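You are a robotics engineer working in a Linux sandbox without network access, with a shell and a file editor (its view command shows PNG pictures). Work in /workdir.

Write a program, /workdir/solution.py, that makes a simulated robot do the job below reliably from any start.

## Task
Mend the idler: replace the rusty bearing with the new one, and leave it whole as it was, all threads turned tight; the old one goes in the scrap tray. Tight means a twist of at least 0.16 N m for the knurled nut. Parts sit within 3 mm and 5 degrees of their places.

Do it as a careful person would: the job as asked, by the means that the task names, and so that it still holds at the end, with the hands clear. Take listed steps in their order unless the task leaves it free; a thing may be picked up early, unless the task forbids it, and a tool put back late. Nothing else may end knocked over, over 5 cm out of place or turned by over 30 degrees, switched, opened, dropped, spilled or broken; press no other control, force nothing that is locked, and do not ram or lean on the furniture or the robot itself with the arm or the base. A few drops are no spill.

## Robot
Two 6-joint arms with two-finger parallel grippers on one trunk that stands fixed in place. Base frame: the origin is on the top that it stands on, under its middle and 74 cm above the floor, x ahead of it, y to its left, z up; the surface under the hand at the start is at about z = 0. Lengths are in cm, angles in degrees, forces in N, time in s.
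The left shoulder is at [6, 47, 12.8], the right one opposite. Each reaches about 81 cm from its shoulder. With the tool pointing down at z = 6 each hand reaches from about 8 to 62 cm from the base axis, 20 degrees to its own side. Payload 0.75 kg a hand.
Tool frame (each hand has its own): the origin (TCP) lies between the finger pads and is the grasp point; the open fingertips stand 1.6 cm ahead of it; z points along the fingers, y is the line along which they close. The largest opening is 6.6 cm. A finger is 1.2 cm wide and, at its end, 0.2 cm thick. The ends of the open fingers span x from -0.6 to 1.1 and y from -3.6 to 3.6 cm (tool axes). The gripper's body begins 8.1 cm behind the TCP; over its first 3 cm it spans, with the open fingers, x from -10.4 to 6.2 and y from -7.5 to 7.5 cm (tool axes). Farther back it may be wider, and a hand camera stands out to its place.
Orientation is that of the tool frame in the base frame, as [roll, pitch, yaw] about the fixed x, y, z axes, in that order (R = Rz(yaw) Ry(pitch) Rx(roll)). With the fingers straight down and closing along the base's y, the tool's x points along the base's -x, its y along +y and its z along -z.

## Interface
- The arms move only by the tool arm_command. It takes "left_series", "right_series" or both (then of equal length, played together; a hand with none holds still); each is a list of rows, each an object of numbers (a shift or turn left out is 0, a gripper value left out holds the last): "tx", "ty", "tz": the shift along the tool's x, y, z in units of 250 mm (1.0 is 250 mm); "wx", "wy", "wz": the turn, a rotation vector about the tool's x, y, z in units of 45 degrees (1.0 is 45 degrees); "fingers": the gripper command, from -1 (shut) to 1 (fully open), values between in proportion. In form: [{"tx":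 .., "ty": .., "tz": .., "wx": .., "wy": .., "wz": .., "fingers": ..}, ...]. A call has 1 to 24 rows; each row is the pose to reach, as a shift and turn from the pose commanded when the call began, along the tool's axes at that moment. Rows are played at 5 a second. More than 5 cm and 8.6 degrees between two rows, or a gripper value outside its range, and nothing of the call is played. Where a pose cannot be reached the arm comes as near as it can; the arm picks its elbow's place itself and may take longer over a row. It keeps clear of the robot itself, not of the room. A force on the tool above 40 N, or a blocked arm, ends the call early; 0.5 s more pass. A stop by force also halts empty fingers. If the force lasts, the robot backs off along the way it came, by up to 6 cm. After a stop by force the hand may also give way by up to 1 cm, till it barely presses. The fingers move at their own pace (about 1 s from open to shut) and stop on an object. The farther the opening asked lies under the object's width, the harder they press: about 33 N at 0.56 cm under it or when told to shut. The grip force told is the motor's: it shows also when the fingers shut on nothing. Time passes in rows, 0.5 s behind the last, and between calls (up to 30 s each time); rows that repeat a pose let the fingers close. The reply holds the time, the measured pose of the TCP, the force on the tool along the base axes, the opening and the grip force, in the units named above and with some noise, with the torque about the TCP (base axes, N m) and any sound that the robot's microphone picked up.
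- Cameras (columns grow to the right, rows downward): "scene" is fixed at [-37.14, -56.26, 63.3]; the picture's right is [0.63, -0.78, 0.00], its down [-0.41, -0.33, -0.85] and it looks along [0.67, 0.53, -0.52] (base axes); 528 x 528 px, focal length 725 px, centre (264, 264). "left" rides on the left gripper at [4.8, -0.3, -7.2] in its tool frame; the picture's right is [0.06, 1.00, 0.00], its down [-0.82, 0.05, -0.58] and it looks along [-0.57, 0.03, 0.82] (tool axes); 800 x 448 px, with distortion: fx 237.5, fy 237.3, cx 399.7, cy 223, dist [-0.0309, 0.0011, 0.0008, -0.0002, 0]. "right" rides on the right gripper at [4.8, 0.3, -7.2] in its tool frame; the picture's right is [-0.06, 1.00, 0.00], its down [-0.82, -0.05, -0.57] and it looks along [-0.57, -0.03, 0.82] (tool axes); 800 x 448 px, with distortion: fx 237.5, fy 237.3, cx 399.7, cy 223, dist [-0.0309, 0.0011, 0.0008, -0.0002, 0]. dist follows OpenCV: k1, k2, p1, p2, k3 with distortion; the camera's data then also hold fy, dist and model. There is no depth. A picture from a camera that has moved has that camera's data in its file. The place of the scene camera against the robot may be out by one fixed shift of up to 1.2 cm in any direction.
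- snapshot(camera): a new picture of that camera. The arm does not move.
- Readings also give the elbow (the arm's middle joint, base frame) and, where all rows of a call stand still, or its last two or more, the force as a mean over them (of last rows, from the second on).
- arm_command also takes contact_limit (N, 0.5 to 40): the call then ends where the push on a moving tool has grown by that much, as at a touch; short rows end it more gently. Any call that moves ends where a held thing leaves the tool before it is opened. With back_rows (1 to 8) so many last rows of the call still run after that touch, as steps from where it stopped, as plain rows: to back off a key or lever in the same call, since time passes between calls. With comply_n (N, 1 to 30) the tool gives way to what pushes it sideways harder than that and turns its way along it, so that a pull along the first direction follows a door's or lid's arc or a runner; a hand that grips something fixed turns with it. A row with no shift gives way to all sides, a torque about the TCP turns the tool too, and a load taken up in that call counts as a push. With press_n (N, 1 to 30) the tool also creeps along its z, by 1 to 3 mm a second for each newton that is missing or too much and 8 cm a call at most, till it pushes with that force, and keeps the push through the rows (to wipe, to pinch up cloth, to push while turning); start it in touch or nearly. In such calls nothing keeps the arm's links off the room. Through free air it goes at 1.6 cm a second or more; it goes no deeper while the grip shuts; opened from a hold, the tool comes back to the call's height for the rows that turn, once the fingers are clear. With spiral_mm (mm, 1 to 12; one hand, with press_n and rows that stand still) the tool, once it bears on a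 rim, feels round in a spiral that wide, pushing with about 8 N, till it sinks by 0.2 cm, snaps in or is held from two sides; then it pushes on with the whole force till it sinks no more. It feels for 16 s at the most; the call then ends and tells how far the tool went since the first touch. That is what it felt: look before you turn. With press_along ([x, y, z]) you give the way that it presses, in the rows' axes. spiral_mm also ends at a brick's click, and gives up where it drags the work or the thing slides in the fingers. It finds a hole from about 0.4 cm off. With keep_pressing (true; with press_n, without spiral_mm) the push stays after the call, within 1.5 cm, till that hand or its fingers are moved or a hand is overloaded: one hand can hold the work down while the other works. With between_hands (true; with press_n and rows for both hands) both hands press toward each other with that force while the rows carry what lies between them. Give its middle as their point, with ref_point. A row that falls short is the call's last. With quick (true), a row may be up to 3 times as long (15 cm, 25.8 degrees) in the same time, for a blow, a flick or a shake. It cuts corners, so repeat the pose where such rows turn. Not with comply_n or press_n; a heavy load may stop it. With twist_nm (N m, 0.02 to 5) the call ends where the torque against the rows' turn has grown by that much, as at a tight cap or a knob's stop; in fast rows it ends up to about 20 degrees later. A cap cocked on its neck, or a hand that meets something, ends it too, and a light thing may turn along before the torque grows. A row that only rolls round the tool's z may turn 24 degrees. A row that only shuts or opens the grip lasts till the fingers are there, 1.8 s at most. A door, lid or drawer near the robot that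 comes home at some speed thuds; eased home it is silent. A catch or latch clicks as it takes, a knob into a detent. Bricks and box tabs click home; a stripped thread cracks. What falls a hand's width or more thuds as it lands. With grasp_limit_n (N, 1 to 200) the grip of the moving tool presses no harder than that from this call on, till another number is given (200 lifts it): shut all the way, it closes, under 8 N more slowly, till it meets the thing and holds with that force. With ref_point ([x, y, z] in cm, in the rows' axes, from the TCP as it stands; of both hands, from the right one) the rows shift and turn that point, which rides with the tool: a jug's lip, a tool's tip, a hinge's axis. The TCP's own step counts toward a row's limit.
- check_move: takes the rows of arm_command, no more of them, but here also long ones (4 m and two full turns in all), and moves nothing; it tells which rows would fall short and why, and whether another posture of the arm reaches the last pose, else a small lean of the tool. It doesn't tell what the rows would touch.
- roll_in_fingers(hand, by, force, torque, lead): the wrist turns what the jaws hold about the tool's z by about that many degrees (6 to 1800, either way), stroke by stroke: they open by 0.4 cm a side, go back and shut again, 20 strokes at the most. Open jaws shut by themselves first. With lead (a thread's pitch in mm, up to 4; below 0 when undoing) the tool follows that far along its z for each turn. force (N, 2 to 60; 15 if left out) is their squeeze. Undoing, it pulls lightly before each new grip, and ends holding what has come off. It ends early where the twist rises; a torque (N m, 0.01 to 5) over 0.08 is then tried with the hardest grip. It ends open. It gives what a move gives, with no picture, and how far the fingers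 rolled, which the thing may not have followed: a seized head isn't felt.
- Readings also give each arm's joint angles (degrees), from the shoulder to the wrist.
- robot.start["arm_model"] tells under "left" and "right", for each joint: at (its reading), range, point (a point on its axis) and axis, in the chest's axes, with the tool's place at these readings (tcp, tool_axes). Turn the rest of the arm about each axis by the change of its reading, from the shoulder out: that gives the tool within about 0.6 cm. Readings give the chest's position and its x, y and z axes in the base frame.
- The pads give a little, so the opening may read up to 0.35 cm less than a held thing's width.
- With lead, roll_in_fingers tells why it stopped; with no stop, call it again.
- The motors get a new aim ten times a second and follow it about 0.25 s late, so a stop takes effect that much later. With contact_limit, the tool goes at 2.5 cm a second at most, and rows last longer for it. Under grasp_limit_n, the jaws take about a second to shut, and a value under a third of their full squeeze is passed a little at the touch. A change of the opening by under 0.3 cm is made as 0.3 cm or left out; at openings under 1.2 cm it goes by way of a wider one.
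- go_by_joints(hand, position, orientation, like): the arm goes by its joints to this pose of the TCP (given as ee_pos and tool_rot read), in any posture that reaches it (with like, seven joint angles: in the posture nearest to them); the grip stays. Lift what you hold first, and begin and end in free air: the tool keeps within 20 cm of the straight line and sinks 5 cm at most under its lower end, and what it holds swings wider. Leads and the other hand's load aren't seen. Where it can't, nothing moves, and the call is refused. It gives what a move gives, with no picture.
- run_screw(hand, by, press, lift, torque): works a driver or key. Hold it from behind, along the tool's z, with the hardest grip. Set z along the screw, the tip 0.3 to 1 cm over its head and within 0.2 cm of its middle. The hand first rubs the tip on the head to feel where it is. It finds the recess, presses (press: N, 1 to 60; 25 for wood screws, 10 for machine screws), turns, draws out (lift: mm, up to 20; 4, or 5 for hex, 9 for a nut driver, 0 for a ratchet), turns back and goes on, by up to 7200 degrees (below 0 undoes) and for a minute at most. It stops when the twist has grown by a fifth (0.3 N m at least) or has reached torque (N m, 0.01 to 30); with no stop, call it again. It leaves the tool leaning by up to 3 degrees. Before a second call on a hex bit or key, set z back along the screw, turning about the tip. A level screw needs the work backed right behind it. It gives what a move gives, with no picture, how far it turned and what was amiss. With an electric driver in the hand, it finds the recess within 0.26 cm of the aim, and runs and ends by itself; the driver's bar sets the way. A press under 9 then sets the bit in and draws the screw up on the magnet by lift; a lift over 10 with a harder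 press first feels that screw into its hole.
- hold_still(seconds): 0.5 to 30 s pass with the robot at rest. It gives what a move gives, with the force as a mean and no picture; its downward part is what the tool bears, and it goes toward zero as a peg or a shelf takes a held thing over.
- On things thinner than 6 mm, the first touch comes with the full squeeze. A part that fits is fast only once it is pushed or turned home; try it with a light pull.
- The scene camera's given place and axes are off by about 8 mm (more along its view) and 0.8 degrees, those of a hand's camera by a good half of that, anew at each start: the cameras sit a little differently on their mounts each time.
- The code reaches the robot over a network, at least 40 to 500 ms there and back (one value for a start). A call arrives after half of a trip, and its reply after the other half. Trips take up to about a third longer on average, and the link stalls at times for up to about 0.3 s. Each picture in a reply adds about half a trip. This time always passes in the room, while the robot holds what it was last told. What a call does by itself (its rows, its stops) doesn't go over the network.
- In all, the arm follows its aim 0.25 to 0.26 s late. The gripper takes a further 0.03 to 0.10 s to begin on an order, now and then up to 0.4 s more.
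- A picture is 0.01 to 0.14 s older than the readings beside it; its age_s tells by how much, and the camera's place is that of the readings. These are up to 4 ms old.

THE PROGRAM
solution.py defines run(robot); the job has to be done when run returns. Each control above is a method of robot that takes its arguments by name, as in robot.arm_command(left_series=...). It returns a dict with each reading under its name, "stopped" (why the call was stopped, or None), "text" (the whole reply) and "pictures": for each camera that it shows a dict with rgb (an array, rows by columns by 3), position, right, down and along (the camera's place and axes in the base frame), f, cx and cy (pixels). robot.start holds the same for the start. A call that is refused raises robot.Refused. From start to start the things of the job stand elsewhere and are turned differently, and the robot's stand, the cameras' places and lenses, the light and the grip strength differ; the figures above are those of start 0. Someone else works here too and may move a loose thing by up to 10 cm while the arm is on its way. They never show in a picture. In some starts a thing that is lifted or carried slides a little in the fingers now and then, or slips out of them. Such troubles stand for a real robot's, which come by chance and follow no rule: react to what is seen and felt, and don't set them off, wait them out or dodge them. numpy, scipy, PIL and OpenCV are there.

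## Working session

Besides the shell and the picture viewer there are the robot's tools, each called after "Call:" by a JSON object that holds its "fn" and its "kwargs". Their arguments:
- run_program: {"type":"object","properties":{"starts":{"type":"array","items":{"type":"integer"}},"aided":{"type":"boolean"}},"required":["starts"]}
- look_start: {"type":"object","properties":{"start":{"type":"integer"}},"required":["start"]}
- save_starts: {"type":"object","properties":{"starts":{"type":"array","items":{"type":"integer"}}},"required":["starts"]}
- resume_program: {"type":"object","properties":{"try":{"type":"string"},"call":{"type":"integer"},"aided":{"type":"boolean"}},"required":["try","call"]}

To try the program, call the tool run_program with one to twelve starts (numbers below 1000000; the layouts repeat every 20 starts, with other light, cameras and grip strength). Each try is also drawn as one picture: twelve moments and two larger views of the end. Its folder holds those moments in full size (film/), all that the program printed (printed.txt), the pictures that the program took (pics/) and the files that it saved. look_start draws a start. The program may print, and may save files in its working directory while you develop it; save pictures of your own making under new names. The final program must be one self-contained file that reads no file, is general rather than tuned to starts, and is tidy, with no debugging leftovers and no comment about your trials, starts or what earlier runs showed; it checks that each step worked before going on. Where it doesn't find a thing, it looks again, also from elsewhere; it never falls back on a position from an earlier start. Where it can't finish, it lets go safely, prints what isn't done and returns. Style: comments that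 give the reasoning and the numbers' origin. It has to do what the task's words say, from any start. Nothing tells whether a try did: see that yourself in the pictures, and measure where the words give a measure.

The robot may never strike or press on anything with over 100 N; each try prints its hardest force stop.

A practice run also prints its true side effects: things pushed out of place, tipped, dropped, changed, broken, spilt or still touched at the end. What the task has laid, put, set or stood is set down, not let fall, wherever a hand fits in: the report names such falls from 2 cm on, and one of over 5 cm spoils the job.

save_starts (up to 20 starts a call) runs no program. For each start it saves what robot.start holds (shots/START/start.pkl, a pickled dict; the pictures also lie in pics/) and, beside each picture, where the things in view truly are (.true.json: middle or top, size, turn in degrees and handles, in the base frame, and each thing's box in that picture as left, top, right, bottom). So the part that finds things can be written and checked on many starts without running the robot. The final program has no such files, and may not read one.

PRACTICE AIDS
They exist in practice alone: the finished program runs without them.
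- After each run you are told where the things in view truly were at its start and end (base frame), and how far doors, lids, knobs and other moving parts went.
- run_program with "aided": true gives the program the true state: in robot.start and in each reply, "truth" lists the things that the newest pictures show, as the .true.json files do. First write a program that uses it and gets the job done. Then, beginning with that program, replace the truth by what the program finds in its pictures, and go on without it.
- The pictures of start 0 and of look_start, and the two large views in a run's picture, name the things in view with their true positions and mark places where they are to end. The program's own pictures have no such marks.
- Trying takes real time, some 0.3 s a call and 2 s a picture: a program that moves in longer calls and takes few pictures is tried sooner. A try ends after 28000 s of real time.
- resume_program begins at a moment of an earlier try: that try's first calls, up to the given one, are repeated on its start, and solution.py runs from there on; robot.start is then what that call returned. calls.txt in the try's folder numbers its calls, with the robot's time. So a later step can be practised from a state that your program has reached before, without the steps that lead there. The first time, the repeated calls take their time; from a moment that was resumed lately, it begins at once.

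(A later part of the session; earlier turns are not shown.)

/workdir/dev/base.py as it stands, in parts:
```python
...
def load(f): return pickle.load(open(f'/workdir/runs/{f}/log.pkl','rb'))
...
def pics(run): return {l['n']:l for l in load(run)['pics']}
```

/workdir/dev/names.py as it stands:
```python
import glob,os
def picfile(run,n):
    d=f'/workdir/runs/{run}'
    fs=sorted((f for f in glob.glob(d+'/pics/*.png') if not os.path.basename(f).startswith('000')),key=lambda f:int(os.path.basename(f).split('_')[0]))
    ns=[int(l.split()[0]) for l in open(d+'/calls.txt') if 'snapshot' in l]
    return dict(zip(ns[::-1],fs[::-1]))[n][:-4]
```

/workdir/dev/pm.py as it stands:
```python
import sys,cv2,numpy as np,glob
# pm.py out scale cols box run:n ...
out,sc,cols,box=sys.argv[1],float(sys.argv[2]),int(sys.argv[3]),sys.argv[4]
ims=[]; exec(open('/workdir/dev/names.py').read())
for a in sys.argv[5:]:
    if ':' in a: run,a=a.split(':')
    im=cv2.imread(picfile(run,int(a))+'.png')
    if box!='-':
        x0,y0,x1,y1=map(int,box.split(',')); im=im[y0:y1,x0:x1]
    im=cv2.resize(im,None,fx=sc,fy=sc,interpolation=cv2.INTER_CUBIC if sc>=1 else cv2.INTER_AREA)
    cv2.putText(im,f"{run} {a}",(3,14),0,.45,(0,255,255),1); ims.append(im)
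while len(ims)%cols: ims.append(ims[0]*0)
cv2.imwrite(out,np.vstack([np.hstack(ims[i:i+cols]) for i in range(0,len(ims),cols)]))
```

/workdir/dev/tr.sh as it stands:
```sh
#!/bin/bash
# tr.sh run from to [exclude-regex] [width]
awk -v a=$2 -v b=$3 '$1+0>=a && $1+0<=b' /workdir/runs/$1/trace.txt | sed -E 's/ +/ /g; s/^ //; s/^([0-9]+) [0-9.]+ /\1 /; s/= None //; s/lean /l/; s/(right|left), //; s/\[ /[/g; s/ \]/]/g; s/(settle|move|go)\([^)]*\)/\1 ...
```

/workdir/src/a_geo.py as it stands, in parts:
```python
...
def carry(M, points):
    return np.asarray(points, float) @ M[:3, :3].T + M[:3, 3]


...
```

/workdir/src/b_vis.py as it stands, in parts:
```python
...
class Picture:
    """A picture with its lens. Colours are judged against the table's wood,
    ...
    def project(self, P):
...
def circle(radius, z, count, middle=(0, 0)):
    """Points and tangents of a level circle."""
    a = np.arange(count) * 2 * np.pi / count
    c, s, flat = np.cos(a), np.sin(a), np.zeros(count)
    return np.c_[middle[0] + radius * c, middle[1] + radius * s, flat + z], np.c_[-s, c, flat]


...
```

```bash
            if other.part is part:
                self.lay(other, self.free_place(5, self.arms))
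            elif self.in_reach(arm, self.lying[part]):
                self.rest(other)
                self.pick(arm, part, aside, tilt)
            else:
                self.rest(arm)
                self.pick(other, part)
        raise Trouble(f'the {part.name} could not be picked up')

    def take_upright(self, part, aside, tilt=0.):
        """A part that sits askew in the jaws is laid flat and taken again."""
        for _ in range(4):
            self.take(self.main, part, aside, tilt)
            if abs(lean(self.main.held) - tilt) < 4:
                return
            self.set_aside(part)
        raise Trouble(f'the {part.name} does not sit straight in the jaws')

    def lay(self, arm, M):
        """Sets the held part down at M, lowering it until the table bears it, and sees that it stays."""
        part, place = arm.part, M[:3, 3]
        yaws = arm.heading(place) + np.arange(-150, 151, 15)
        yaw = azimuth(self.best_yaw(arm, part, [self.holding_at(arm, place, yaw) for yaw in yaws], part.width + 1)[:2, 0])

        def touching():
            goal = self.holding_at(arm, place, yaw)
            if lean(arm.held) > 8 and part is not STACK:  # askew in the hand: it is left to tip flat
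                goal = pose(pointing_down(yaw), goal[:3, 3])
            goal = arm.leaned_in(goal, 1.5)
            rim = np.vstack([carry(arm.held, circle(part.solid[0][0], 0, 12)[0]), [0, 0, 0]])
            return raised(goal, place[2] - carry(goal, rim)[:, 2].min())

        self.go(arm, arm.leaned_in(raised(touching(), 2.5)))
        self.measure_held(arm)
        arm.move(raised(touching(), .8), .5)
        if not arm.lower(raised(touching(), -1.5)):
            raise Trouble(f'nothing bears the {part.name}')
        self.lying[part] = pose(None, (arm.tool() @ arm.held)[:3, 3])
        arm.let_go(part.width + 1)
        arm.rise(3.5, .7)
        M, share = self.refit(arm.snap(), arm.camera(), part, self.lying[part], .8)
        self.lying[part] = M if share > .35 else self.search(arm, part, place)

    def set_aside(self, part):
        """Lays a part down near the idler, sparing the place where the hands pass things over."""
        self.take(self.main, part)
        self.lay(self.main, self.free_place(part.solid[0][0] + 3, [self.main], self.free_place(5, self.arms)))

    # Work at the shaft

    def stack_tilt(self):
        """How far the hand has to lean to lift the pulley clear of the stud."""
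        arm = self.main
        place = arm.on_shaft(STUD_TOP + STACK.grip + 1.5)[:3, 3]
        return round(lean(arm.leaned_in(pose(pointing_down(arm.heading(place)), place), .8)))

    def shaft_yaw(self, part):
        """The pulley hides all of the plate but its ends, so with it the camera goes over one."""
        bracket = self.main.bracket()
        heading = self.main.heading(bracket[:3, 3])
        if part is STACK and not self.stack_tilt():
            return heading + wrap(2 * (azimuth(bracket[:2, 0]) - heading)) / 2
        return heading

    def round_shaft(self, z, aside, yaw=None, tilt=0.):
        """The tool's pose with the fingertips at height z round the shaft."""
        yaw = azimuth(self.main.tool()[:2, 0]) if yaw is None else yaw
        return pose(pointing_down(yaw, tilt), self.main.on_shaft(z)[:3, 3] + rz(yaw) @ [aside, 0, 0])

    def held_at(self, z, yaw):
        """The tool's pose with the held part on the shaft's axis, its underside at height z."""
        return self.holding_at(self.main, self.main.on_shaft(z)[:3, 3], yaw)

    def approach(self, goal):
        """Goes to goal(), a pose over the shaft, and makes sure that the bracket is still under it."""
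        arm = self.main
        for _ in range(4):
            self.go(arm, goal())
            picture = arm.snap()
            if not self.sight(arm, .1, picture):
                self.sight_widely(arm, self.find_bracket(arm))
            elif norm(gap(arm.tool(), goal())[:3]) < 1:
                return picture
        raise Trouble('the bracket is not seen from over the shaft')

    def grip_on_shaft(self, part, aside):
        """Brings the open jaws down the shaft to a part and shuts them on it."""
        arm, z, tilt = self.main, self.mounted[part] + part.grip, self.stack_tilt() * (part is STACK)
        over = max(self.OVER_NUT, self.mounted[part] + part.solid[-1][2] + 1.4)
        arm.release(part.width + 1.4)
        self.approach(lambda: self.round_shaft(over, aside, self.shaft_yaw(part), tilt))
        yaw = self.shaft_yaw(part)
        arm.settle(self.round_shaft(over, aside, yaw, tilt), .15, .4)
        if z < over - 4:
            arm.move(self.round_shaft(z + 2.5, aside, yaw, tilt))
            self.sight(arm)
        arm.move(self.round_shaft(z, aside, yaw, tilt), .4)
        self.sight(arm)
        arm.settle(self.round_shaft(z, aside, yaw, tilt), .08, .1)
        self.shut_on(part, self.FULL_GRIP)

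    def shut_on(self, part, newtons):
        arm = self.main
        if not arm.grip(part, newtons):
            raise Trouble(f'the jaws missed the {part.name}')
        arm.held = self.in_jaws(arm, arm.on_shaft(self.mounted[part]))

    def slide(self, part, z):
        """Moves the held part along the shaft toward height z until it is there or stalls.
        The bearings sit tight; twisting them to and fro turns two thirds of their drag
        sideways, so that the bracket, which stands loose, stays on the table."""
        arm = self.main
        yaw, push, stalls = azimuth(arm.tool()[:2, 0]), np.zeros(6), 0
        angles = np.zeros(5) if part is STACK else np.r_[np.tile([.5, 1, .5, 0, -.5, -1, -.5, 0], 2), 0, 0] * 36
        shares = np.minimum(np.arange(1, len(angles) + 1) / (len(angles) - 1), 1)
        arm.load = self.STACK_WEIGHT * (part is STACK)
        now = self.mounted[part] = (arm.tool() @ arm.held)[2, 3]
        for _ in range(20):
            if abs(z - now) < .12 or stalls == (1 if abs(z - now) < .5 else 3):
                break
            path = [arm.joints_for(self.held_at(h, yaw)) for h in now + np.clip(z - now, -1.2, 1.2) * shares]
            arm.way = np.sign(path[-1] - path[0]) * (np.abs(path[-1] - path[0]) > .05)
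            arm.send([q + arm.lag(q, arm.way) + push + [0, 0, 0, 0, 0, a] for q, a in zip(path, angles)], quick=True)
            push += .5 * (path[-1] - arm.q) * [1, 1, 1, 1, 1, 0]  # makes up for the drag
            picture = arm.snap()
            self.sight(arm, .05, picture)
            self.measure_held(arm, picture)
            before, now = now, (arm.tool() @ arm.held)[2, 3]
            stalls = stalls + 1 if abs(now - before) < .15 else 0
            self.mounted[part] = now
        return now

    def draw_off(self, part):
        """Draws the uppermost part off the shaft, unless it is off already."""
        if part in self.mounted:
            self.grip_on_shaft(part, .12)
            if self.slide(part, STUD_TOP + (1.2 if part is STACK else .7)) < STUD_TOP + .2:
                raise Trouble(f'the {part.name} sticks on the shaft')
            del self.mounted[part]

    def hover(self, z, yaw, within):
        """Holds the part at height z on the shaft's axis, as the camera sees the two."""
        arm = self.main
        arm.move(self.held_at(z, yaw), .3, free=False)
        for _ in range(4):
            picture = arm.snap()
            self.sight(arm, .03, picture)
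            self.measure_held(arm, picture)
            if norm(gap(arm.tool(), self.held_at(z, yaw))[:2]) < 1.2 * within:
                return
            arm.settle(self.held_at(z, yaw), within, .15)

    def bring_over(self, part, aside, roll=0):
        """Fetches a part and holds it above the stud. Gives the hand's yaw."""
        tilt = self.stack_tilt() * (part is STACK)
        self.take_upright(part, aside, tilt)
        picture = self.approach(lambda: self.held_at(STUD_TOP + 1.2, self.shaft_yaw(part) - roll))
        if not self.measure_held(self.main, picture) or abs(lean(self.main.held) - tilt) > 5:
            raise Trouble(f'the {part.name} has shifted in the jaws')
        return self.shaft_yaw(part) - roll

    def seat(self, part):
        """Threads a part over the stud, onto the shaft below that, and down to its seat."""
        arm = self.main
        if part in self.mounted:
            self.grip_on_shaft(part, .28)
        else:
            yaw = self.bring_over(part, .28)
            for _ in range(4):
                self.hover(STUD_TOP + .35, yaw, .08)  # the bore clears the stud by 0.2
                self.hover(SHAFT_STEP + .35, yaw, .05)
                arm.lower(self.held_at(SHAFT_STEP - .6, yaw))
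                if self.slide(part, SHAFT_STEP - 1.5) < SHAFT_STEP - .8:
                    break
                self.slide(part, STUD_TOP + .3)
                del self.mounted[part]
            else:
                raise Trouble(f'the {part.name} does not go onto the shaft')
        felt = self.slide(part, part.seat - .25)
        arm.let_go(part.width + 1.2)
        arm.rise(max(3, self.OVER_NUT - arm.tool()[2, 3]))
        picture = arm.snap()
        self.sight(arm, .1, picture)
        seen = self.height_on_shaft(arm, picture, part, felt + np.array([0, -.3, .3]))
        if felt > part.seat + .2 or seen is None or seen > part.seat + .3:
            raise Trouble(f'the {part.name} is not down on its seat')
        self.mounted[part] = part.seat

    # The nut

    def regrip_nut(self, roll, aside, newtons):
        """Winds the open jaws back to `roll`, reads the nut's height and takes it anew."""
        arm, z = self.main, self.mounted[NUT]
        arm.release(4)
        arm.settle(self.round_shaft(z + NUT.grip, TIP[0]), .15, .25)
        arm.roll(roll - arm.q[5])
        picture = arm.snap()
        seen = self.height_on_shaft(arm, picture, NUT, z + np.array([0, -.3, .3])) if self.sight(arm, .05, picture) else None
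        z = self.mounted[NUT] = z if seen is None else seen
        arm.settle(self.round_shaft(z + NUT.grip, aside), .1, .15)
        self.shut_on(NUT, newtons)

    def spin_nut(self, sense, **options):
        """One stroke, with the nut on the wrist's axis and under a light grip. Tells if it ran freely."""
        arm = self.main
        self.regrip_nut(-sense * ROLL_LIMIT, TIP[0] - .05, 18)
        near_seat = sense > 0 and self.mounted[NUT] < NUT.seat + .2
        turned = arm.roll(sense * self.STROKE, 14 if near_seat else 20, **options)
        self.mounted[NUT] -= self.PITCH * turned / 360
        return abs(turned) > self.STROKE - 30 and abs(arm.twist) < .16

    def nut_is_free(self):
        """Pulls lightly: a nut that is off its thread comes up with the hand."""
        arm = self.main
        start = arm.tool()
        arm.play([raised(start, dz) for dz in (.1, .2, .3, .38)], free=False)
        free = arm.tool()[2, 3] - start[2, 3] > .24
        if not free:
            arm.play([start], free=False)
        return free

    def unscrew(self):
        """Breaks the nut loose under the full grip, then spins it till it lifts off."""
        arm = self.main
        self.grip_on_shaft(NUT, 0)
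        arm.roll(-50, 3)
        if abs(arm.twist) > .2:
            raise Trouble('the nut does not break loose')
        for _ in range(14):
            self.spin_nut(-1)
            if self.mounted[NUT] > STUD_TOP - .2 and self.nut_is_free():
                del self.mounted[NUT]
                return arm.rise(1.2, .4)
        raise Trouble('the nut does not come off')

    def start_nut(self):
        """Sets the nut on the stud and gives it one stroke. It is not let go until a pull shows that it holds."""
        arm = self.main
        yaw = self.bring_over(NUT, TIP[0] - .05, 6 - ROLL_LIMIT)
        for _ in range(5):
            self.hover(STUD_TOP + .4, yaw, .06)
            arm.lower(self.held_at(STUD_TOP - .8, yaw), .1, .15)
            if arm.roll(self.STROKE, 15, twist_nm=.12) < self.STROKE - 40:  # cocked on the thread
                arm.roll(-self.STROKE, 15)
            if not self.nut_is_free():
                self.mounted[NUT] = STUD_TOP - .15
                return
            arm.rise(.6, .3)
            arm.roll(-self.STROKE)
        raise Trouble('the thread does not take')

    def tighten(self):
        """Turns under the full grip, in steps, and tells whether the twist got high enough.
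        At about 0.3 N m the pads slide on the knurl, so the thread is never at risk."""
        arm, twists = self.main, []
        self.regrip_nut(-20, 0, self.FULL_GRIP)
        while len(twists) < 12 and max(twists, default=0) < self.TIGHT:
            arm.roll(4, 2)
            twists.append(abs(arm.twist))
        return max(twists) > self.TIGHT_ENOUGH

    # The steps

    def take_nut_off(self):
        if NUT in self.mounted:
            self.unscrew()
        self.set_aside(NUT)

    def take_pulley_off(self):
        self.draw_off(STACK)
        self.set_aside(STACK)

    def scrap_old_bearing(self):
        self.draw_off(OLD)
        arm = self.main if self.in_reach(self.main, self.tray) else self.helper
        self.take(arm, OLD)
        _, self.tray = self.seek_slab(arm, self.tray, TRAY, 'red', 'scrap tray')
        self.lay(arm, raised(self.tray, TRAY_FLOOR))
        if (np.abs((inv(self.tray) @ self.lying[OLD])[:2, 3]) > np.subtract(TRAY[:2], 1)).any():
            raise Trouble('the rusty bearing is not in the tray')
        self.rest(self.helper)

    def screw_nut_on(self):
        arm = self.main
        if NUT in self.mounted:
            self.grip_on_shaft(NUT, 0)
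        else:
            self.start_nut()
        for _ in range(14):
            if not self.spin_nut(1, twist_nm=.1) and self.mounted[NUT] < NUT.seat + .15 and self.tighten():
                break
        else:
            raise Trouble('the nut does not come tight')
        arm.let_go(4.5)
        arm.rise(2.5)
        picture = arm.snap()
        self.sight(arm, .05, picture)
        z = self.height_on_shaft(arm, picture, NUT, [NUT.seat])
        if z is None or abs(z - NUT.seat) > .2:
            raise Trouble('the nut does not bear on the washer')

    def withdraw(self):
        for arm in self.arms:
            self.rest(arm)

    def steps(self):
        return [('look round', self.survey),
                ('take the nut off', self.take_nut_off),
                ('take the pulley off', self.take_pulley_off),
                ('scrap the rusty bearing', self.scrap_old_bearing),
                ('fit the new bearing', lambda: self.seat(NEW)),
                ('put the pulley back', lambda: self.seat(STACK)),
                ('screw the nut tight', self.screw_nut_on),
                ('withdraw the hands', self.withdraw)]

    # Mishaps

    def recover(self):
        """Takes the hands into free air and finds out where a part has got to."""
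        for arm in self.arms:
            arm.resync()
            here = arm.tool()[:3, 3]
            at_shaft = norm((here - self.main.bracket()[:3, 3])[:2]) < 2.5
            if arm.lost:
                self.lying[arm.lost] = pose(None, here * [1, 1, 0])
            part = arm.lost or (arm.part if arm.part in self.mounted else None)
            if part or not arm.part:
                arm.let_go(4.7)
            arm.lost = None
            if here[2] < 22:
                arm.rise(max(3, at_shaft * (self.OVER_NUT - here[2])))
            if part and at_shaft:
                self.mounted.pop(part, None)
                picture = arm.snap()
                self.sight(arm, .2, picture)
                z = self.height_on_shaft(arm, picture, part, np.arange(part.seat, STUD_TOP + .2, .35))
                if z is None:
                    self.lying[part] = self.main.on_shaft(0)
                else:
                    self.mounted[part] = z
                    self.lying.pop(part, None)

    def persist(self, step, errors):
        """Runs a step, and after a mishap again, five times in all."""
        for tries_left in range(4, -1, -1):
            try:
                if tries_left < 4:
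                    self.recover()
                return step()
            except errors:
                if not tries_left:
                    raise

    def give_up(self):
        """Sets down whatever is held and takes the hands away."""
        self.recover()
        for arm in self.arms:
            if arm.part:
                self.lay(arm, self.free_place(arm.part.solid[0][0] + 3, [arm]))
            self.rest(arm)


def run(robot):
    job, errors = Job(robot), (Trouble, robot.Refused)
    steps = job.steps()
    for k, (_, step) in enumerate(steps):
        try:
            job.persist(step, errors)
        except errors as error:
            print(f'Stopped because {error}. Not done: {", ".join(name for name, _ in steps[k:])}.')
            try:
                job.persist(job.give_up, errors)
            except errors as error:
                print(f'The hands are not clear because {error}.')
            return
    print('The idler has its new bearing, the nut is tight and the rusty bearing is in the scrap tray.')
E
python3 - <<'E'
def sub(f,a,b,n=1):
    s=open(f).read(); assert s.count(a)>=1,(f,a); open(f,'w').write(s.replace(a,b,n))
B='/workdir/src/b_vis.py'; C='/workdir/src/c_arm.py'
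sub(B,"PLATE_FOOT = .38","PEG, TRAY_FLOOR = (.6, 1.5), .4  # radius and top of the peg in the board's middle\nPLATE_FOOT = .38")
sub(C,"    def settle(self, goal,","""    def rise(self, dz, step=1.):
        self.move(self.leaned_in(raised(self.tool(), dz), -.4), step)

    def settle(self, goal,""")
s=open(C).read()
s+='''
    def let_go(self, width):
        """Takes the push off the hand first, so that it doesn't jump as the jaws open."""
        self.load = 0.
        self.way[1:3] = 0
        self.send([self.q + self.lag(self.q, self.way)] * 2)
        self.release(width)
'''
open(C,'w').write(s)
E
cat > dev/traced.py <<'E'
HEADS='calibrate search examine pick lay grip_on_shaft regrip_nut slide hover recover approach tighten'
LINES='go spot_slab spot measure_held free_place height_on_shaft nut_is_free best_yaw spin_nut refit'
E
python3 - <<'E'
f='/workdir/dev/harness.py'; s=open(f).read()
a=s.index('def traced(cls'); b=s.index('_snap, _call, _sight')
s=s[:a]+'''def traced(cls, name, head=False):
    import inspect
    static = isinstance(inspect.getattr_static(cls, name), staticmethod); f = getattr(cls, name)
    def g(*a, **k):
        arm = next((x for x in a if isinstance(x, Arm)), None)
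        if arm is None and not static and name not in ('spot', 'free_place'): arm = a[0].main
        args = ', '.join([brief(x) for x in a[0 if static else 1:]] + [f'{n}={brief(v)}' for n, v in k.items()])
        if name in ('refit', 'spot', 'spot_slab'): args = ''
        if head: trace(f'> {name}({args})')
        DEPTH[0] += 1
        try: r = f(*a, **k)
        finally: DEPTH[0] -= 1
        if name != 'refit' or sys._getframe(1).f_code.co_name in ('pick', 'lay'):
            trace(f'< {name}' if head else f'{name}({args})', '=', brief(r), tipof(arm) if arm else '', f'held {brief(arm.held)}' if name == 'measure_held' else '')
        return r
    setattr(cls, name, staticmethod(g) if static else g)
for n in 'settle lower roll grip release move'.split(): traced(Arm, n)
for n in HEADS.split(): traced(Job, n, True)
for n in LINES.split(): traced(Job, n)
_fp = fit_part
SHARE = [0]
'''+s[b:]
a=s.index('def dump(job)')
s=s[:a]+'''PARTS = {p.name: p for p in (NUT, STACK, OLD, NEW)}
def enc(v):
    return ('part', v.name) if isinstance(v, Part) else ('arm', v.side) if isinstance(v, Arm) else ('list', [enc(x) for x in v]) if isinstance(v, list) else ('dict', [(enc(k), enc(x)) for k, x in v.items()]) if isinstance(v, dict) else ('raw', v)
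def dump(job):
    return dict(n=PX[0].n, job={k: enc(v) for k, v in job.__dict__.items()}, arms={a.side: {k: enc(v) for k, v in a.__dict__.items() if k != 'robot'} for a in job.arms})
def restore(robot, S):
    job = Job.__new__(Job); arms = {h: Arm.__new__(Arm) for h in S['arms']}
    dec = lambda e: PARTS[e[1]] if e[0] == 'part' else arms[e[1]] if e[0] == 'arm' else [dec(x) for x in e[1]] if e[0] == 'list' else {dec(k): dec(x) for k, x in e[1]} if e[0] == 'dict' else e[1]
    for h, a in arms.items(): a.__dict__.update({k: dec(v) for k, v in S['arms'][h].items()}, robot=robot)
    job.__dict__.update({k: dec(v) for k, v in S['job'].items()})
    return job
SHORT = 'survey nutoff stackoff scrap newon stackon nuton rest'.split()
_ti = Trouble.__init__
def ti(self, *a):
    _ti(self, *a); trace('TROUBLE', *a); print(f'[{PX[0].n}: {a[0]}]', end=' ')
Trouble.__init__ = ti
def run(robot):
    import time; t0 = time.time()
    S = pickle.load(open(f'{RESUME[0]}/ck_{RESUME[1]}.pkl', 'rb')) if RESUME else None
    P = PX[0] = Proxy(robot, S['n'] if S else 0)
    job = JOB[0] = restore(P, S) if S else Job(P)
    steps = list(zip(SHORT, [f for _, f in job.steps()]))
    if S: steps = steps[SHORT.index(RESUME[1]):]
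    try:
        for name, step in steps:
            pickle.dump(dump(job), open(f'ck_{name}.pkl', 'wb'))
            trace('=====', name); print(f'{name}@{P.n}', end=' ')
            job.persist(step, (Trouble, robot.Refused))
            if name == UNTIL: break
        print('DONE', P.n, P.t, job.main.side, f'wall {time.time() - t0:.0f} cpu {time.process_time():.0f}')
    except Exception as e:
        trace(traceback.format_exc()); print('FAILED', P.n, repr(e))
    pickle.dump(dict(pics=LOG, calls=CALLS), open('log.pkl', 'wb'))
'''
s=s.replace("r = f(**kw); s.n += 1; s.note(r); return r","""try: r = f(**kw)
            except s.Refused as e: trace('REFUSED', e); print('[refused]', end=' '); raise
            s.n += 1; s.note(r); return r""")
s=s.replace("_fp = fit_part\nSHARE = [0]\n","")
open(f,'w').write(s)
f='/workdir/dev/build.py'; s=open(f).read(); s=s.replace("st.replace('_',' ')","st").replace(".replace('_',' ')",""); open(f,'w').write(s)
E
python3 dev/build.py until=survey && python3 -c "
import runpy,os; os.chdir('/workdir/tmp'); g=runpy.run_path('/workdir/solution.py'); print('ok')"
```

```text
ok
```

Call:
{"fn": "run_program", "kwargs": {"starts": [1,0,5,7,9,11], "aided": true}}

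```text
start 1: the program ran to its end; ended at 60 s after 26 calls; force stops 0; side effects: none; picture: runs/018_start1/film.png
truly, at the start (base frame, cm): idler bracket middle [21.3, 5.1, 5.5], turned -130.0 degrees; new bearing middle [40.4, 29.0, 1.5], turned -142.0 degrees; step pulley middle [21.3, 5.1, 6.4], turned -130.0 degrees; flanged bush middle [21.3, 5.1, 8.4], turned -130.0 degrees; end washer middle [21.3, 5.1, 9.9], turned -130.0 degrees; knurled nut middle [21.3, 5.1, 10.9], turned -130.0 degrees; scrap top [32.1, -24.5, 0.4], turned -89.0 degrees; scrap tray middle [32.1, -24.5, 1.3], turned -89.0 degrees; pulley leaflet middle [55.7, -0.7, 13.3], turned -97.0 degrees; spares board middle [42.7, 35.7, 0.8], turned -86.0 degrees
truly, at the end (base frame, cm): idler bracket middle [21.3, 5.1, 5.5], turned -130.0 degrees; new bearing middle [40.4, 29.0, 1.5], turned -142.0 degrees; step pulley middle [21.3, 5.1, 6.4], turned -130.0 degrees; flanged bush middle [21.3, 5.1, 8.4], turned -130.0 degrees; end washer middle [21.3, 5.1, 9.9], turned -130.0 degrees; knurled nut middle [21.3, 5.1, 10.9], turned -130.0 degrees; scrap top [32.1, -24.5, 0.4], turned -89.0 degrees; spares board middle [42.7, 35.7, 0.8], turned -86.0 degrees; scrap tray middle [32.1, -24.5, 1.3], turned -89.0 degrees
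survey@0 DONE 26 59.5 left wall 47 cpu 4

start 0: the program ran to its end; ended at 61 s after 24 calls; force stops 0; side effects: none; picture: runs/018_start0/film.png
truly, at the start (base frame, cm): idler bracket middle [22.5, -7.5, 5.5], turned -139.0 degrees; new bearing middle [33.2, 19.4, 1.1], turned -25.0 degrees; step pulley middle [22.5, -7.5, 6.4], turned -139.0 degrees; flanged bush middle [22.5, -7.5, 8.4], turned -139.0 degrees; end washer middle [22.5, -7.5, 9.9], turned -139.0 degrees; knurled nut middle [22.5, -7.5, 10.9], turned -139.0 degrees; scrap top [28.3, -32.2, 0.4], turned -126.0 degrees; scrap tray middle [28.3, -32.2, 1.3], turned -126.0 degrees; spares board middle [28.1, 24.3, 0.8], turned -98.0 degrees; pulley leaflet middle [48.4, -5.3, 13.3], turned -92.0 degrees
truly, at the end (base frame, cm): idler bracket middle [22.5, -7.5, 5.5], turned -139.0 degrees; new bearing middle [33.2, 19.4, 1.1], turned -25.0 degrees; step pulley middle [22.5, -7.5, 6.4], turned -139.0 degrees; flanged bush middle [22.5, -7.5, 8.4], turned -139.0 degrees; end washer middle [22.5, -7.5, 9.9], turned -139.0 degrees; knurled nut middle [22.5, -7.5, 10.9], turned -139.0 degrees; scrap top [28.3, -32.2, 0.4], turned -126.0 degrees; scrap tray middle [28.3, -32.2, 1.3], turned -126.0 degrees; spares board middle [28.1, 24.3, 0.8], turned -98.0 degrees
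survey@0 DONE 24 61.0 right wall 48 cpu 3

start 5: the program ran to its end; ended at 80 s after 37 calls; force stops 1, the hardest at 40 N; side effects: none; picture: runs/018_start5/film.png
truly, at the start (base frame, cm): idler bracket middle [41.0, 4.7, 5.5], turned -57.0 degrees; new bearing middle [38.3, 35.3, 1.5], turned -165.0 degrees; step pulley middle [41.0, 4.7, 6.4], turned -57.0 degrees; flanged bush middle [41.0, 4.7, 8.4], turned -57.0 degrees; end washer middle [41.0, 4.7, 9.9], turned -57.0 degrees; knurled nut middle [41.0, 4.7, 10.9], turned -57.0 degrees; scrap top [42.2, -27.1, 0.4], turned -122.0 degrees; scrap tray middle [42.2, -27.1, 1.3], turned -122.0 degrees; pulley leaflet middle [62.3, 1.2, 13.3], turned -87.0 degrees; spares board middle [38.6, 37.6, 0.8], turned -123.0 degrees
truly, at the end (base frame, cm): idler bracket middle [41.0, 4.7, 5.5], turned -57.0 degrees; new bearing middle [38.3, 35.3, 1.5], turned -165.0 degrees; step pulley middle [41.0, 4.7, 6.4], turned -57.0 degrees; flanged bush middle [41.0, 4.7, 8.4], turned -57.0 degrees; end washer middle [41.0, 4.7, 9.9], turned -57.0 degrees; knurled nut middle [41.0, 4.7, 10.9], turned -57.0 degrees; scrap top [42.2, -27.1, 0.4], turned -122.0 degrees; spares board middle [38.6, 37.6, 0.8], turned -123.0 degrees; scrap tray middle [42.2, -27.1, 1.3], turned -122.0 degrees
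survey@0 [6: the right arm did not get to [30.  1. 19.]] DONE 37 79.5 left wall 59 cpu 4

start 7: the program ran to its end; ended at 114 s after 56 calls; force stops 0; side effects: none; picture: runs/018_start7/film.png
truly, at the start (base frame, cm): idler bracket middle [5.5, 20.3, 5.5], turned -63.0 degrees; new bearing middle [26.2, 31.4, 1.1], turned 180.0 degrees; step pulley middle [5.5, 20.3, 6.4], turned -63.0 degrees; flanged bush middle [5.5, 20.3, 8.4], turned -63.0 degrees; end washer middle [5.5, 20.3, 9.9], turned -63.0 degrees; knurled nut middle [5.5, 20.3, 10.9], turned -63.0 degrees; scrap top [25.5, -21.4, 0.4], turned -65.0 degrees; spares board middle [24.5, 39.2, 0.8], turned -69.0 degrees; pulley leaflet middle [46.7, 4.0, 13.3], turned -88.0 degrees; scrap tray middle [25.5, -21.4, 1.3], turned -65.0 degrees
truly, at the end (base frame, cm): idler bracket middle [5.5, 20.3, 5.5], turned -63.0 degrees; new bearing middle [26.2, 31.4, 1.1], turned 180.0 degrees; step pulley middle [5.5, 20.3, 6.4], turned -63.0 degrees; flanged bush middle [5.5, 20.3, 8.4], turned -63.0 degrees; end washer middle [5.5, 20.3, 9.9], turned -63.0 degrees; knurled nut middle [5.5, 20.3, 10.9], turned -63.0 degrees; scrap top [25.5, -21.4, 0.4], turned -65.0 degrees; spares board middle [24.5, 39.2, 0.8], turned -69.0 degrees; pulley leaflet middle [46.7, 4.0, 13.3], turned -88.0 degrees; scrap tray middle [25.5, -21.4, 1.3], turned -65.0 degrees
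survey@0 [8: the right arm did not get to [-12.   0.  26.]] [20: the right arm did not get to [-9.  1. 26.]] [32: the right arm did not get to [-9.  1. 26.]] [44: the right arm did not get to [-9.  1. 26.]] [56: the right arm did not get to [-9.  1. 26.]] FAILED 56 Trouble('the right arm did not get to [-9.  1. 26.]')

start 9: the program ran to its end; ended at 68 s after 25 calls; force stops 0; side effects: none; picture: runs/018_start9/film.png
truly, at the start (base frame, cm): idler bracket middle [27.1, 15.8, 5.5], turned -76.0 degrees; new bearing middle [26.1, 34.3, 1.1], turned 41.0 degrees; step pulley middle [27.1, 15.8, 6.4], turned -76.0 degrees; flanged bush middle [27.1, 15.8, 8.4], turned -76.0 degrees; end washer middle [27.1, 15.8, 9.9], turned -76.0 degrees; knurled nut middle [27.1, 15.8, 10.9], turned -76.0 degrees; scrap top [25.8, -20.1, 0.4], turned -112.0 degrees; pulley leaflet middle [47.0, 11.0, 13.3], turned -93.0 degrees; spares board middle [28.0, 42.4, 0.8], turned -87.0 degrees; scrap tray middle [25.8, -20.1, 1.3], turned -112.0 degrees
truly, at the end (base frame, cm): idler bracket middle [27.1, 15.8, 5.5], turned -76.0 degrees; new bearing middle [26.1, 34.3, 1.1], turned 41.0 degrees; step pulley middle [27.1, 15.8, 6.4], turned -76.0 degrees; flanged bush middle [27.1, 15.8, 8.4], turned -76.0 degrees; end washer middle [27.1, 15.8, 9.9], turned -76.0 degrees; knurled nut middle [27.1, 15.8, 10.9], turned -76.0 degrees; scrap top [25.8, -20.1, 0.4], turned -112.0 degrees; spares board middle [28.0, 42.4, 0.8], turned -87.0 degrees; scrap tray middle [25.8, -20.1, 1.3], turned -112.0 degrees; pulley leaflet middle [47.0, 11.0, 13.3], turned -93.0 degrees
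survey@0 DONE 25 67.7 left wall 51 cpu 3

start 11: the program ran to its end; ended at 56 s after 24 calls; force stops 0; side effects: none; picture: runs/018_start11/film.png
truly, at the start (base frame, cm): idler bracket middle [23.7, 5.9, 5.5], turned -80.0 degrees; new bearing middle [36.2, 37.6, 1.5], turned 79.0 degrees; step pulley middle [23.7, 5.9, 6.4], turned -80.0 degrees; flanged bush middle [23.7, 5.9, 8.4], turned -80.0 degrees; end washer middle [23.7, 5.9, 9.9], turned -80.0 degrees; knurled nut middle [23.7, 5.9, 10.9], turned -80.0 degrees; scrap top [37.9, -28.4, 0.4], turned -99.0 degrees; pulley leaflet middle [54.4, 17.0, 13.3], turned -89.0 degrees; scrap tray middle [37.9, -28.4, 1.3], turned -99.0 degrees; spares board middle [33.9, 34.7, 0.8], turned -88.0 degrees
truly, at the end (base frame, cm): idler bracket middle [23.7, 5.9, 5.5], turned -80.0 degrees; new bearing middle [36.2, 37.6, 1.5], turned 79.0 degrees; step pulley middle [23.7, 5.9, 6.4], turned -80.0 degrees; flanged bush middle [23.7, 5.9, 8.4], turned -80.0 degrees; end washer middle [23.7, 5.9, 9.9], turned -80.0 degrees; knurled nut middle [23.7, 5.9, 10.9], turned -80.0 degrees; scrap top [37.9, -28.4, 0.4], turned -99.0 degrees; spares board middle [33.9, 34.7, 0.8], turned -88.0 degrees; scrap tray middle [37.9, -28.4, 1.3], turned -99.0 degrees; pulley leaflet middle [54.4, 17.0, 13.3], turned -89.0 degrees
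survey@0 DONE 24 55.8 left wall 44 cpu 3
```

```bash
cd /workdir && dev/tr.sh 018_start5 0 14 "TRUE" 170; echo; dev/tr.sh 018_start7 0 12 "TRUE" 170; ls runs/018_start5/film
```

```text
0 spot_slab() = ([38.66 2.09 0.]/0.0,0.42) 
0 spot_slab() = ([40.12 -28.92 0.]/0.0,0.86) 
0 spot_slab() = ([37.38 34.78 0.]/0.0,0.83) 
0 ===== survey
2 move tip [33.09 -6.62 23.79] l8.2 q5 -0 open 6.60 Mz -0.03 
2 go tip [33.09 -6.62 23.79] l8.2 q5 -0 open 6.60 Mz -0.03 
3 spot_slab() = ([40.38 4.62 0.]/0.0,0.61) 
3 sighted True shift [0.42 0.29 0.02]
4 go tip [1.54 -12.67 19.68] l19.7 q5 -54 open 6.60 Mz 0.08 
5 sighted True shift [0.15 -0.08 0.02]
6 STOPPED stopped in row 24 (right hand): the force on the tool passed its limit at 40 N (the readings are from after the stop) (hand on the other arm); the commanded pos
6 TROUBLE the right arm did not get to [30. 1. 19.]
11 move tip [-9.16 -5.18 22.03] l17.6 q5 47 open 4.69 Mz 0.14 
11 < recover tip [-11.23 9.33 29.08] l1.6 q5 -60 open 4.69 Mz -0.04 
12 go tip [-7.64 -10.71 24.84] l10.0 q5 -1 open 4.69 Mz -0.06 
13 spot_slab() = ([40.76 4.19 0.]/0.0,0.60) 
13 sighted True shift [-0. 0.34 -0.]
14 go tip [1.5 -12.84 19.63] l19.6 q5 -56 open 4.69 Mz 0.06 

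0 spot_slab() = ([5.62 22.78 0.]/0.0,0.53) 
0 spot_slab() = ([25.25 -19.67 0.]/0.0,0.84) 
0 spot_slab() = ([25.42 40.74 0.]/0.0,0.68) 
0 ===== survey
2 go tip [20.28 2.42 26.42] l27.3 q5 -58 open 6.59 Mz 0.13 
3 spot_slab() = ([2.93 19.48 0.]/0.0,0.50) 
4 go tip [11.75 -12.52 19.87] l25.6 q5 -60 open 6.59 Mz 0.07 
8 move tip [-0.92 -16.49 26.6] l18.8 q5 10 open 6.59 Mz -0.12 
8 TROUBLE the right arm did not get to [-12. 0. 26.]
12 < recover tip [22.99 7.46 33.26] l0.4 q5 -36 open 4.70 Mz 0.00 
File "solution.py", line 1584, in run
job.persist(step, (Trouble, robot.Refused))
~~~~~~~~~~~^^^^^^^^^^^^^^^^^^^^^^^^^^^^^^^^
File "solution.py", line 1446, in persist
return step()
File "solution.py", line 925, in survey
self.calibrate(arm)
~~~~~~~~~~~~~~^^^^^
File "solution.py", line 1523, in g
try: r = f(*a, **k)
~^^^^^^^^^
File "solution.py", line 908, in calibrate
picture = self.view(arm, arm.bracket()[:3, 3], 9, 26, swing)
File "solution.py", line 856, in view
self.go
~~~~~~~^^^^^^^^^^^
File "solution.py", line 1523, in g
try: r = f(*a, **k)
~^^^^^^^^^
File "solution.py", line 821, in go
raise Trouble(f'the {arm.side} arm did not get to {np.round(goal[:3, 3])}')
<run_path>.Trouble: the right arm did not get to [-9. 1. 26.]

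00_0s.png
01_9s.png
02_15s.png
03_22s.png
04_29s.png
05_35s.png
06_48s.png
07_54s.png
08_63s.png
09_71s.png
10_76s.png
11_80s.png
```

View /workdir/runs/018_start5/film.png

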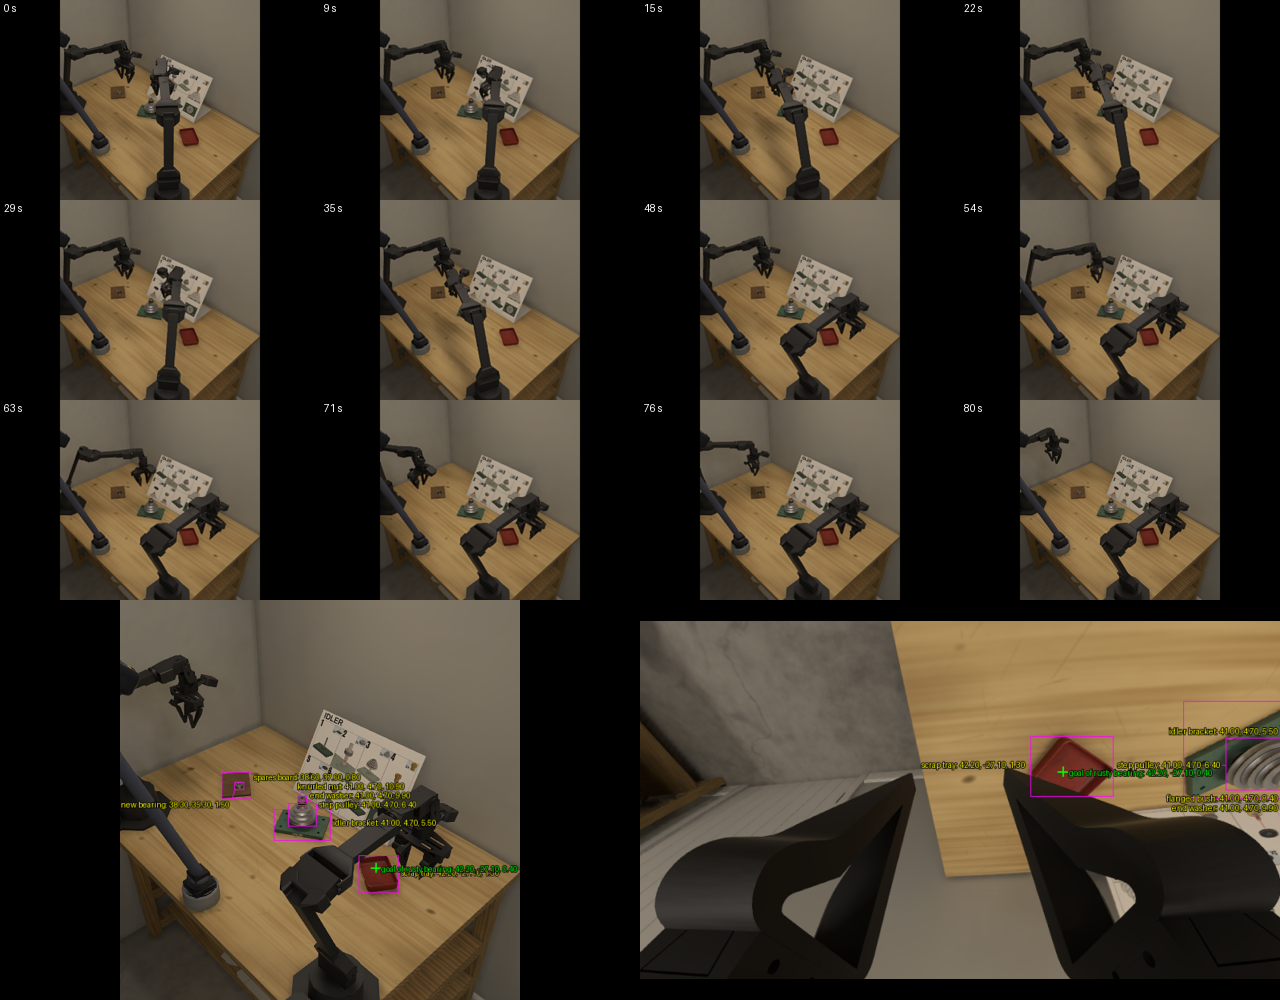

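```bash
cd /workdir && python3 dev/pm.py tmp/a.png .75 2 - 018_start7:3 5 && python3 - <<'E'
import pickle,numpy as np
for s in range(20):
    st=pickle.load(open(f'/workdir/shots/{s}/start.pkl','rb')); print(s,np.round(st['left_ee_pos']),np.round(st['right_ee_pos']),end=' | ' if s%2==0 else '\n')
E
python3 - <<'E'
import cv2,numpy as np
a=cv2.imread('/workdir/tmp/a.png'); import glob
fs=sorted(glob.glob('/workdir/runs/018_start7/film/*.png'))[1:3]
b=np.hstack([cv2.resize(cv2.imread(f),(600,600)) for f in fs]); cv2.imwrite('/workdir/tmp/a.png',np.vstack([a,b]))
E
```

```text
0 [40. 47. 26.] [ 32. -36.  26.] | 1 [34. 11. 26.] [ 32. -15.  26.]
2 [40. 47. 26.] [ 33. -31.  26.] | 3 [31. 16. 26.] [34. -8. 26.]
4 [33. 13. 26.] [34. -9. 26.] | 5 [27. 10. 30.] [ 33. -14.  28.]
6 [33. 14. 26.] [ 31. -17.  26.] | 7 [29. 30. 35.] [ 30. -47.  33.]
8 [28. 31. 35.] [ 30. -47.  33.] | 9 [31. 28. 34.] [ 30. -47.  33.]
10 [33. 13. 26.] [ 33. -13.  26.] | 11 [32. 16. 26.] [ 33. -14.  26.]
12 [30. 19. 29.] [34. -9. 26.] | 13 [34. 11. 26.] [ 32. -15.  26.]
14 [33. 35. 26.] [ 30. -47.  33.] | 15 [34.  9. 26.] [ 32. -14.  26.]
16 [30. 47. 31.] [ 36. -46.  32.] | 17 [30. 20. 26.] [35. -8. 26.]
18 [28.  6. 28.] [ 30. -19.  29.] | 19 [34. 24. 26.] [35. -6. 26.]
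```

View /workdir/tmp/a.png

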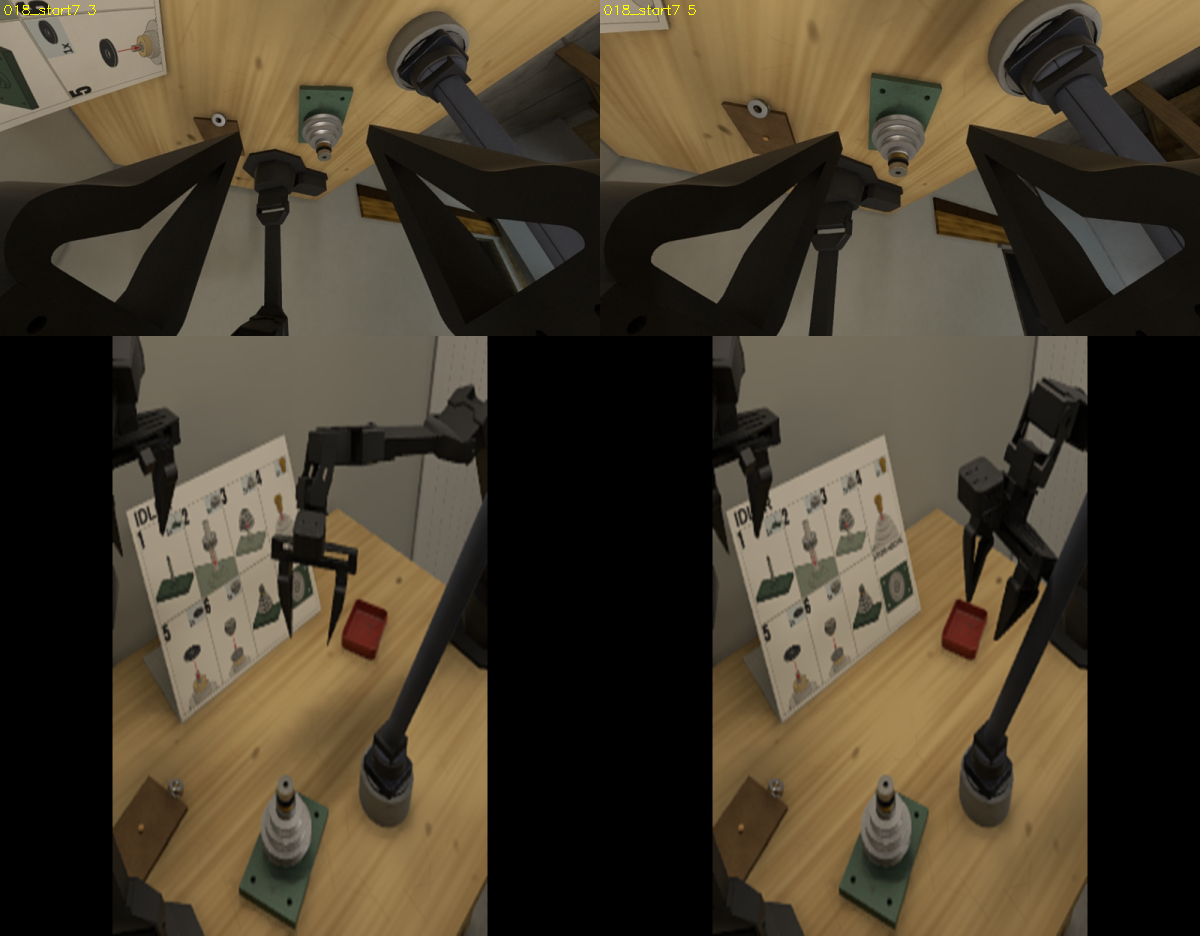

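```bash
cd /workdir && cat > dev/t22.py <<'E'
exec(open('/workdir/dev/base.py').read())
ims=[]
for s in (5,7,0):
    st=pickle.load(open(f'/workdir/shots/{s}/start.pkl','rb')); p=Picture(st['pictures']['scene']); im=np.uint8(p.image[...,::-1]).copy()
    for sl,c in ((0,(0,255,0)),(.25,(0,0,255))):
        P=np.array([[-sl*max(z-6,0),0,z] for z in range(0,50,5)],float)
        for u in p.project(carry(inv(p.told),P)): cv2.circle(im,tuple(np.int32(u)),2,c,-1)
    ims.append(cv2.resize(im,(400,400)))
a=np.hstack(ims)
L=pics('018_start9'); 
st=pickle.load(open('/workdir/shots/7/start.pkl','rb')); im=st['pictures']['scene']['rgb'][...,::-1]
import glob
b=cv2.imread(sorted(glob.glob('runs/018_start7/film/*.png'))[0]); print(b.shape)
h,w=b.shape[:2]; b=cv2.resize(b[int(.15*h):int(.65*h),int(.18*w):int(.58*w)],(600,750),interpolation=cv2.INTER_CUBIC)
cv2.imwrite('tmp/a.png',np.vstack([a,np.hstack([b,b*0])[:700]]))
E
python3 dev/t22.py
```

```text
(400, 640, 3)
```

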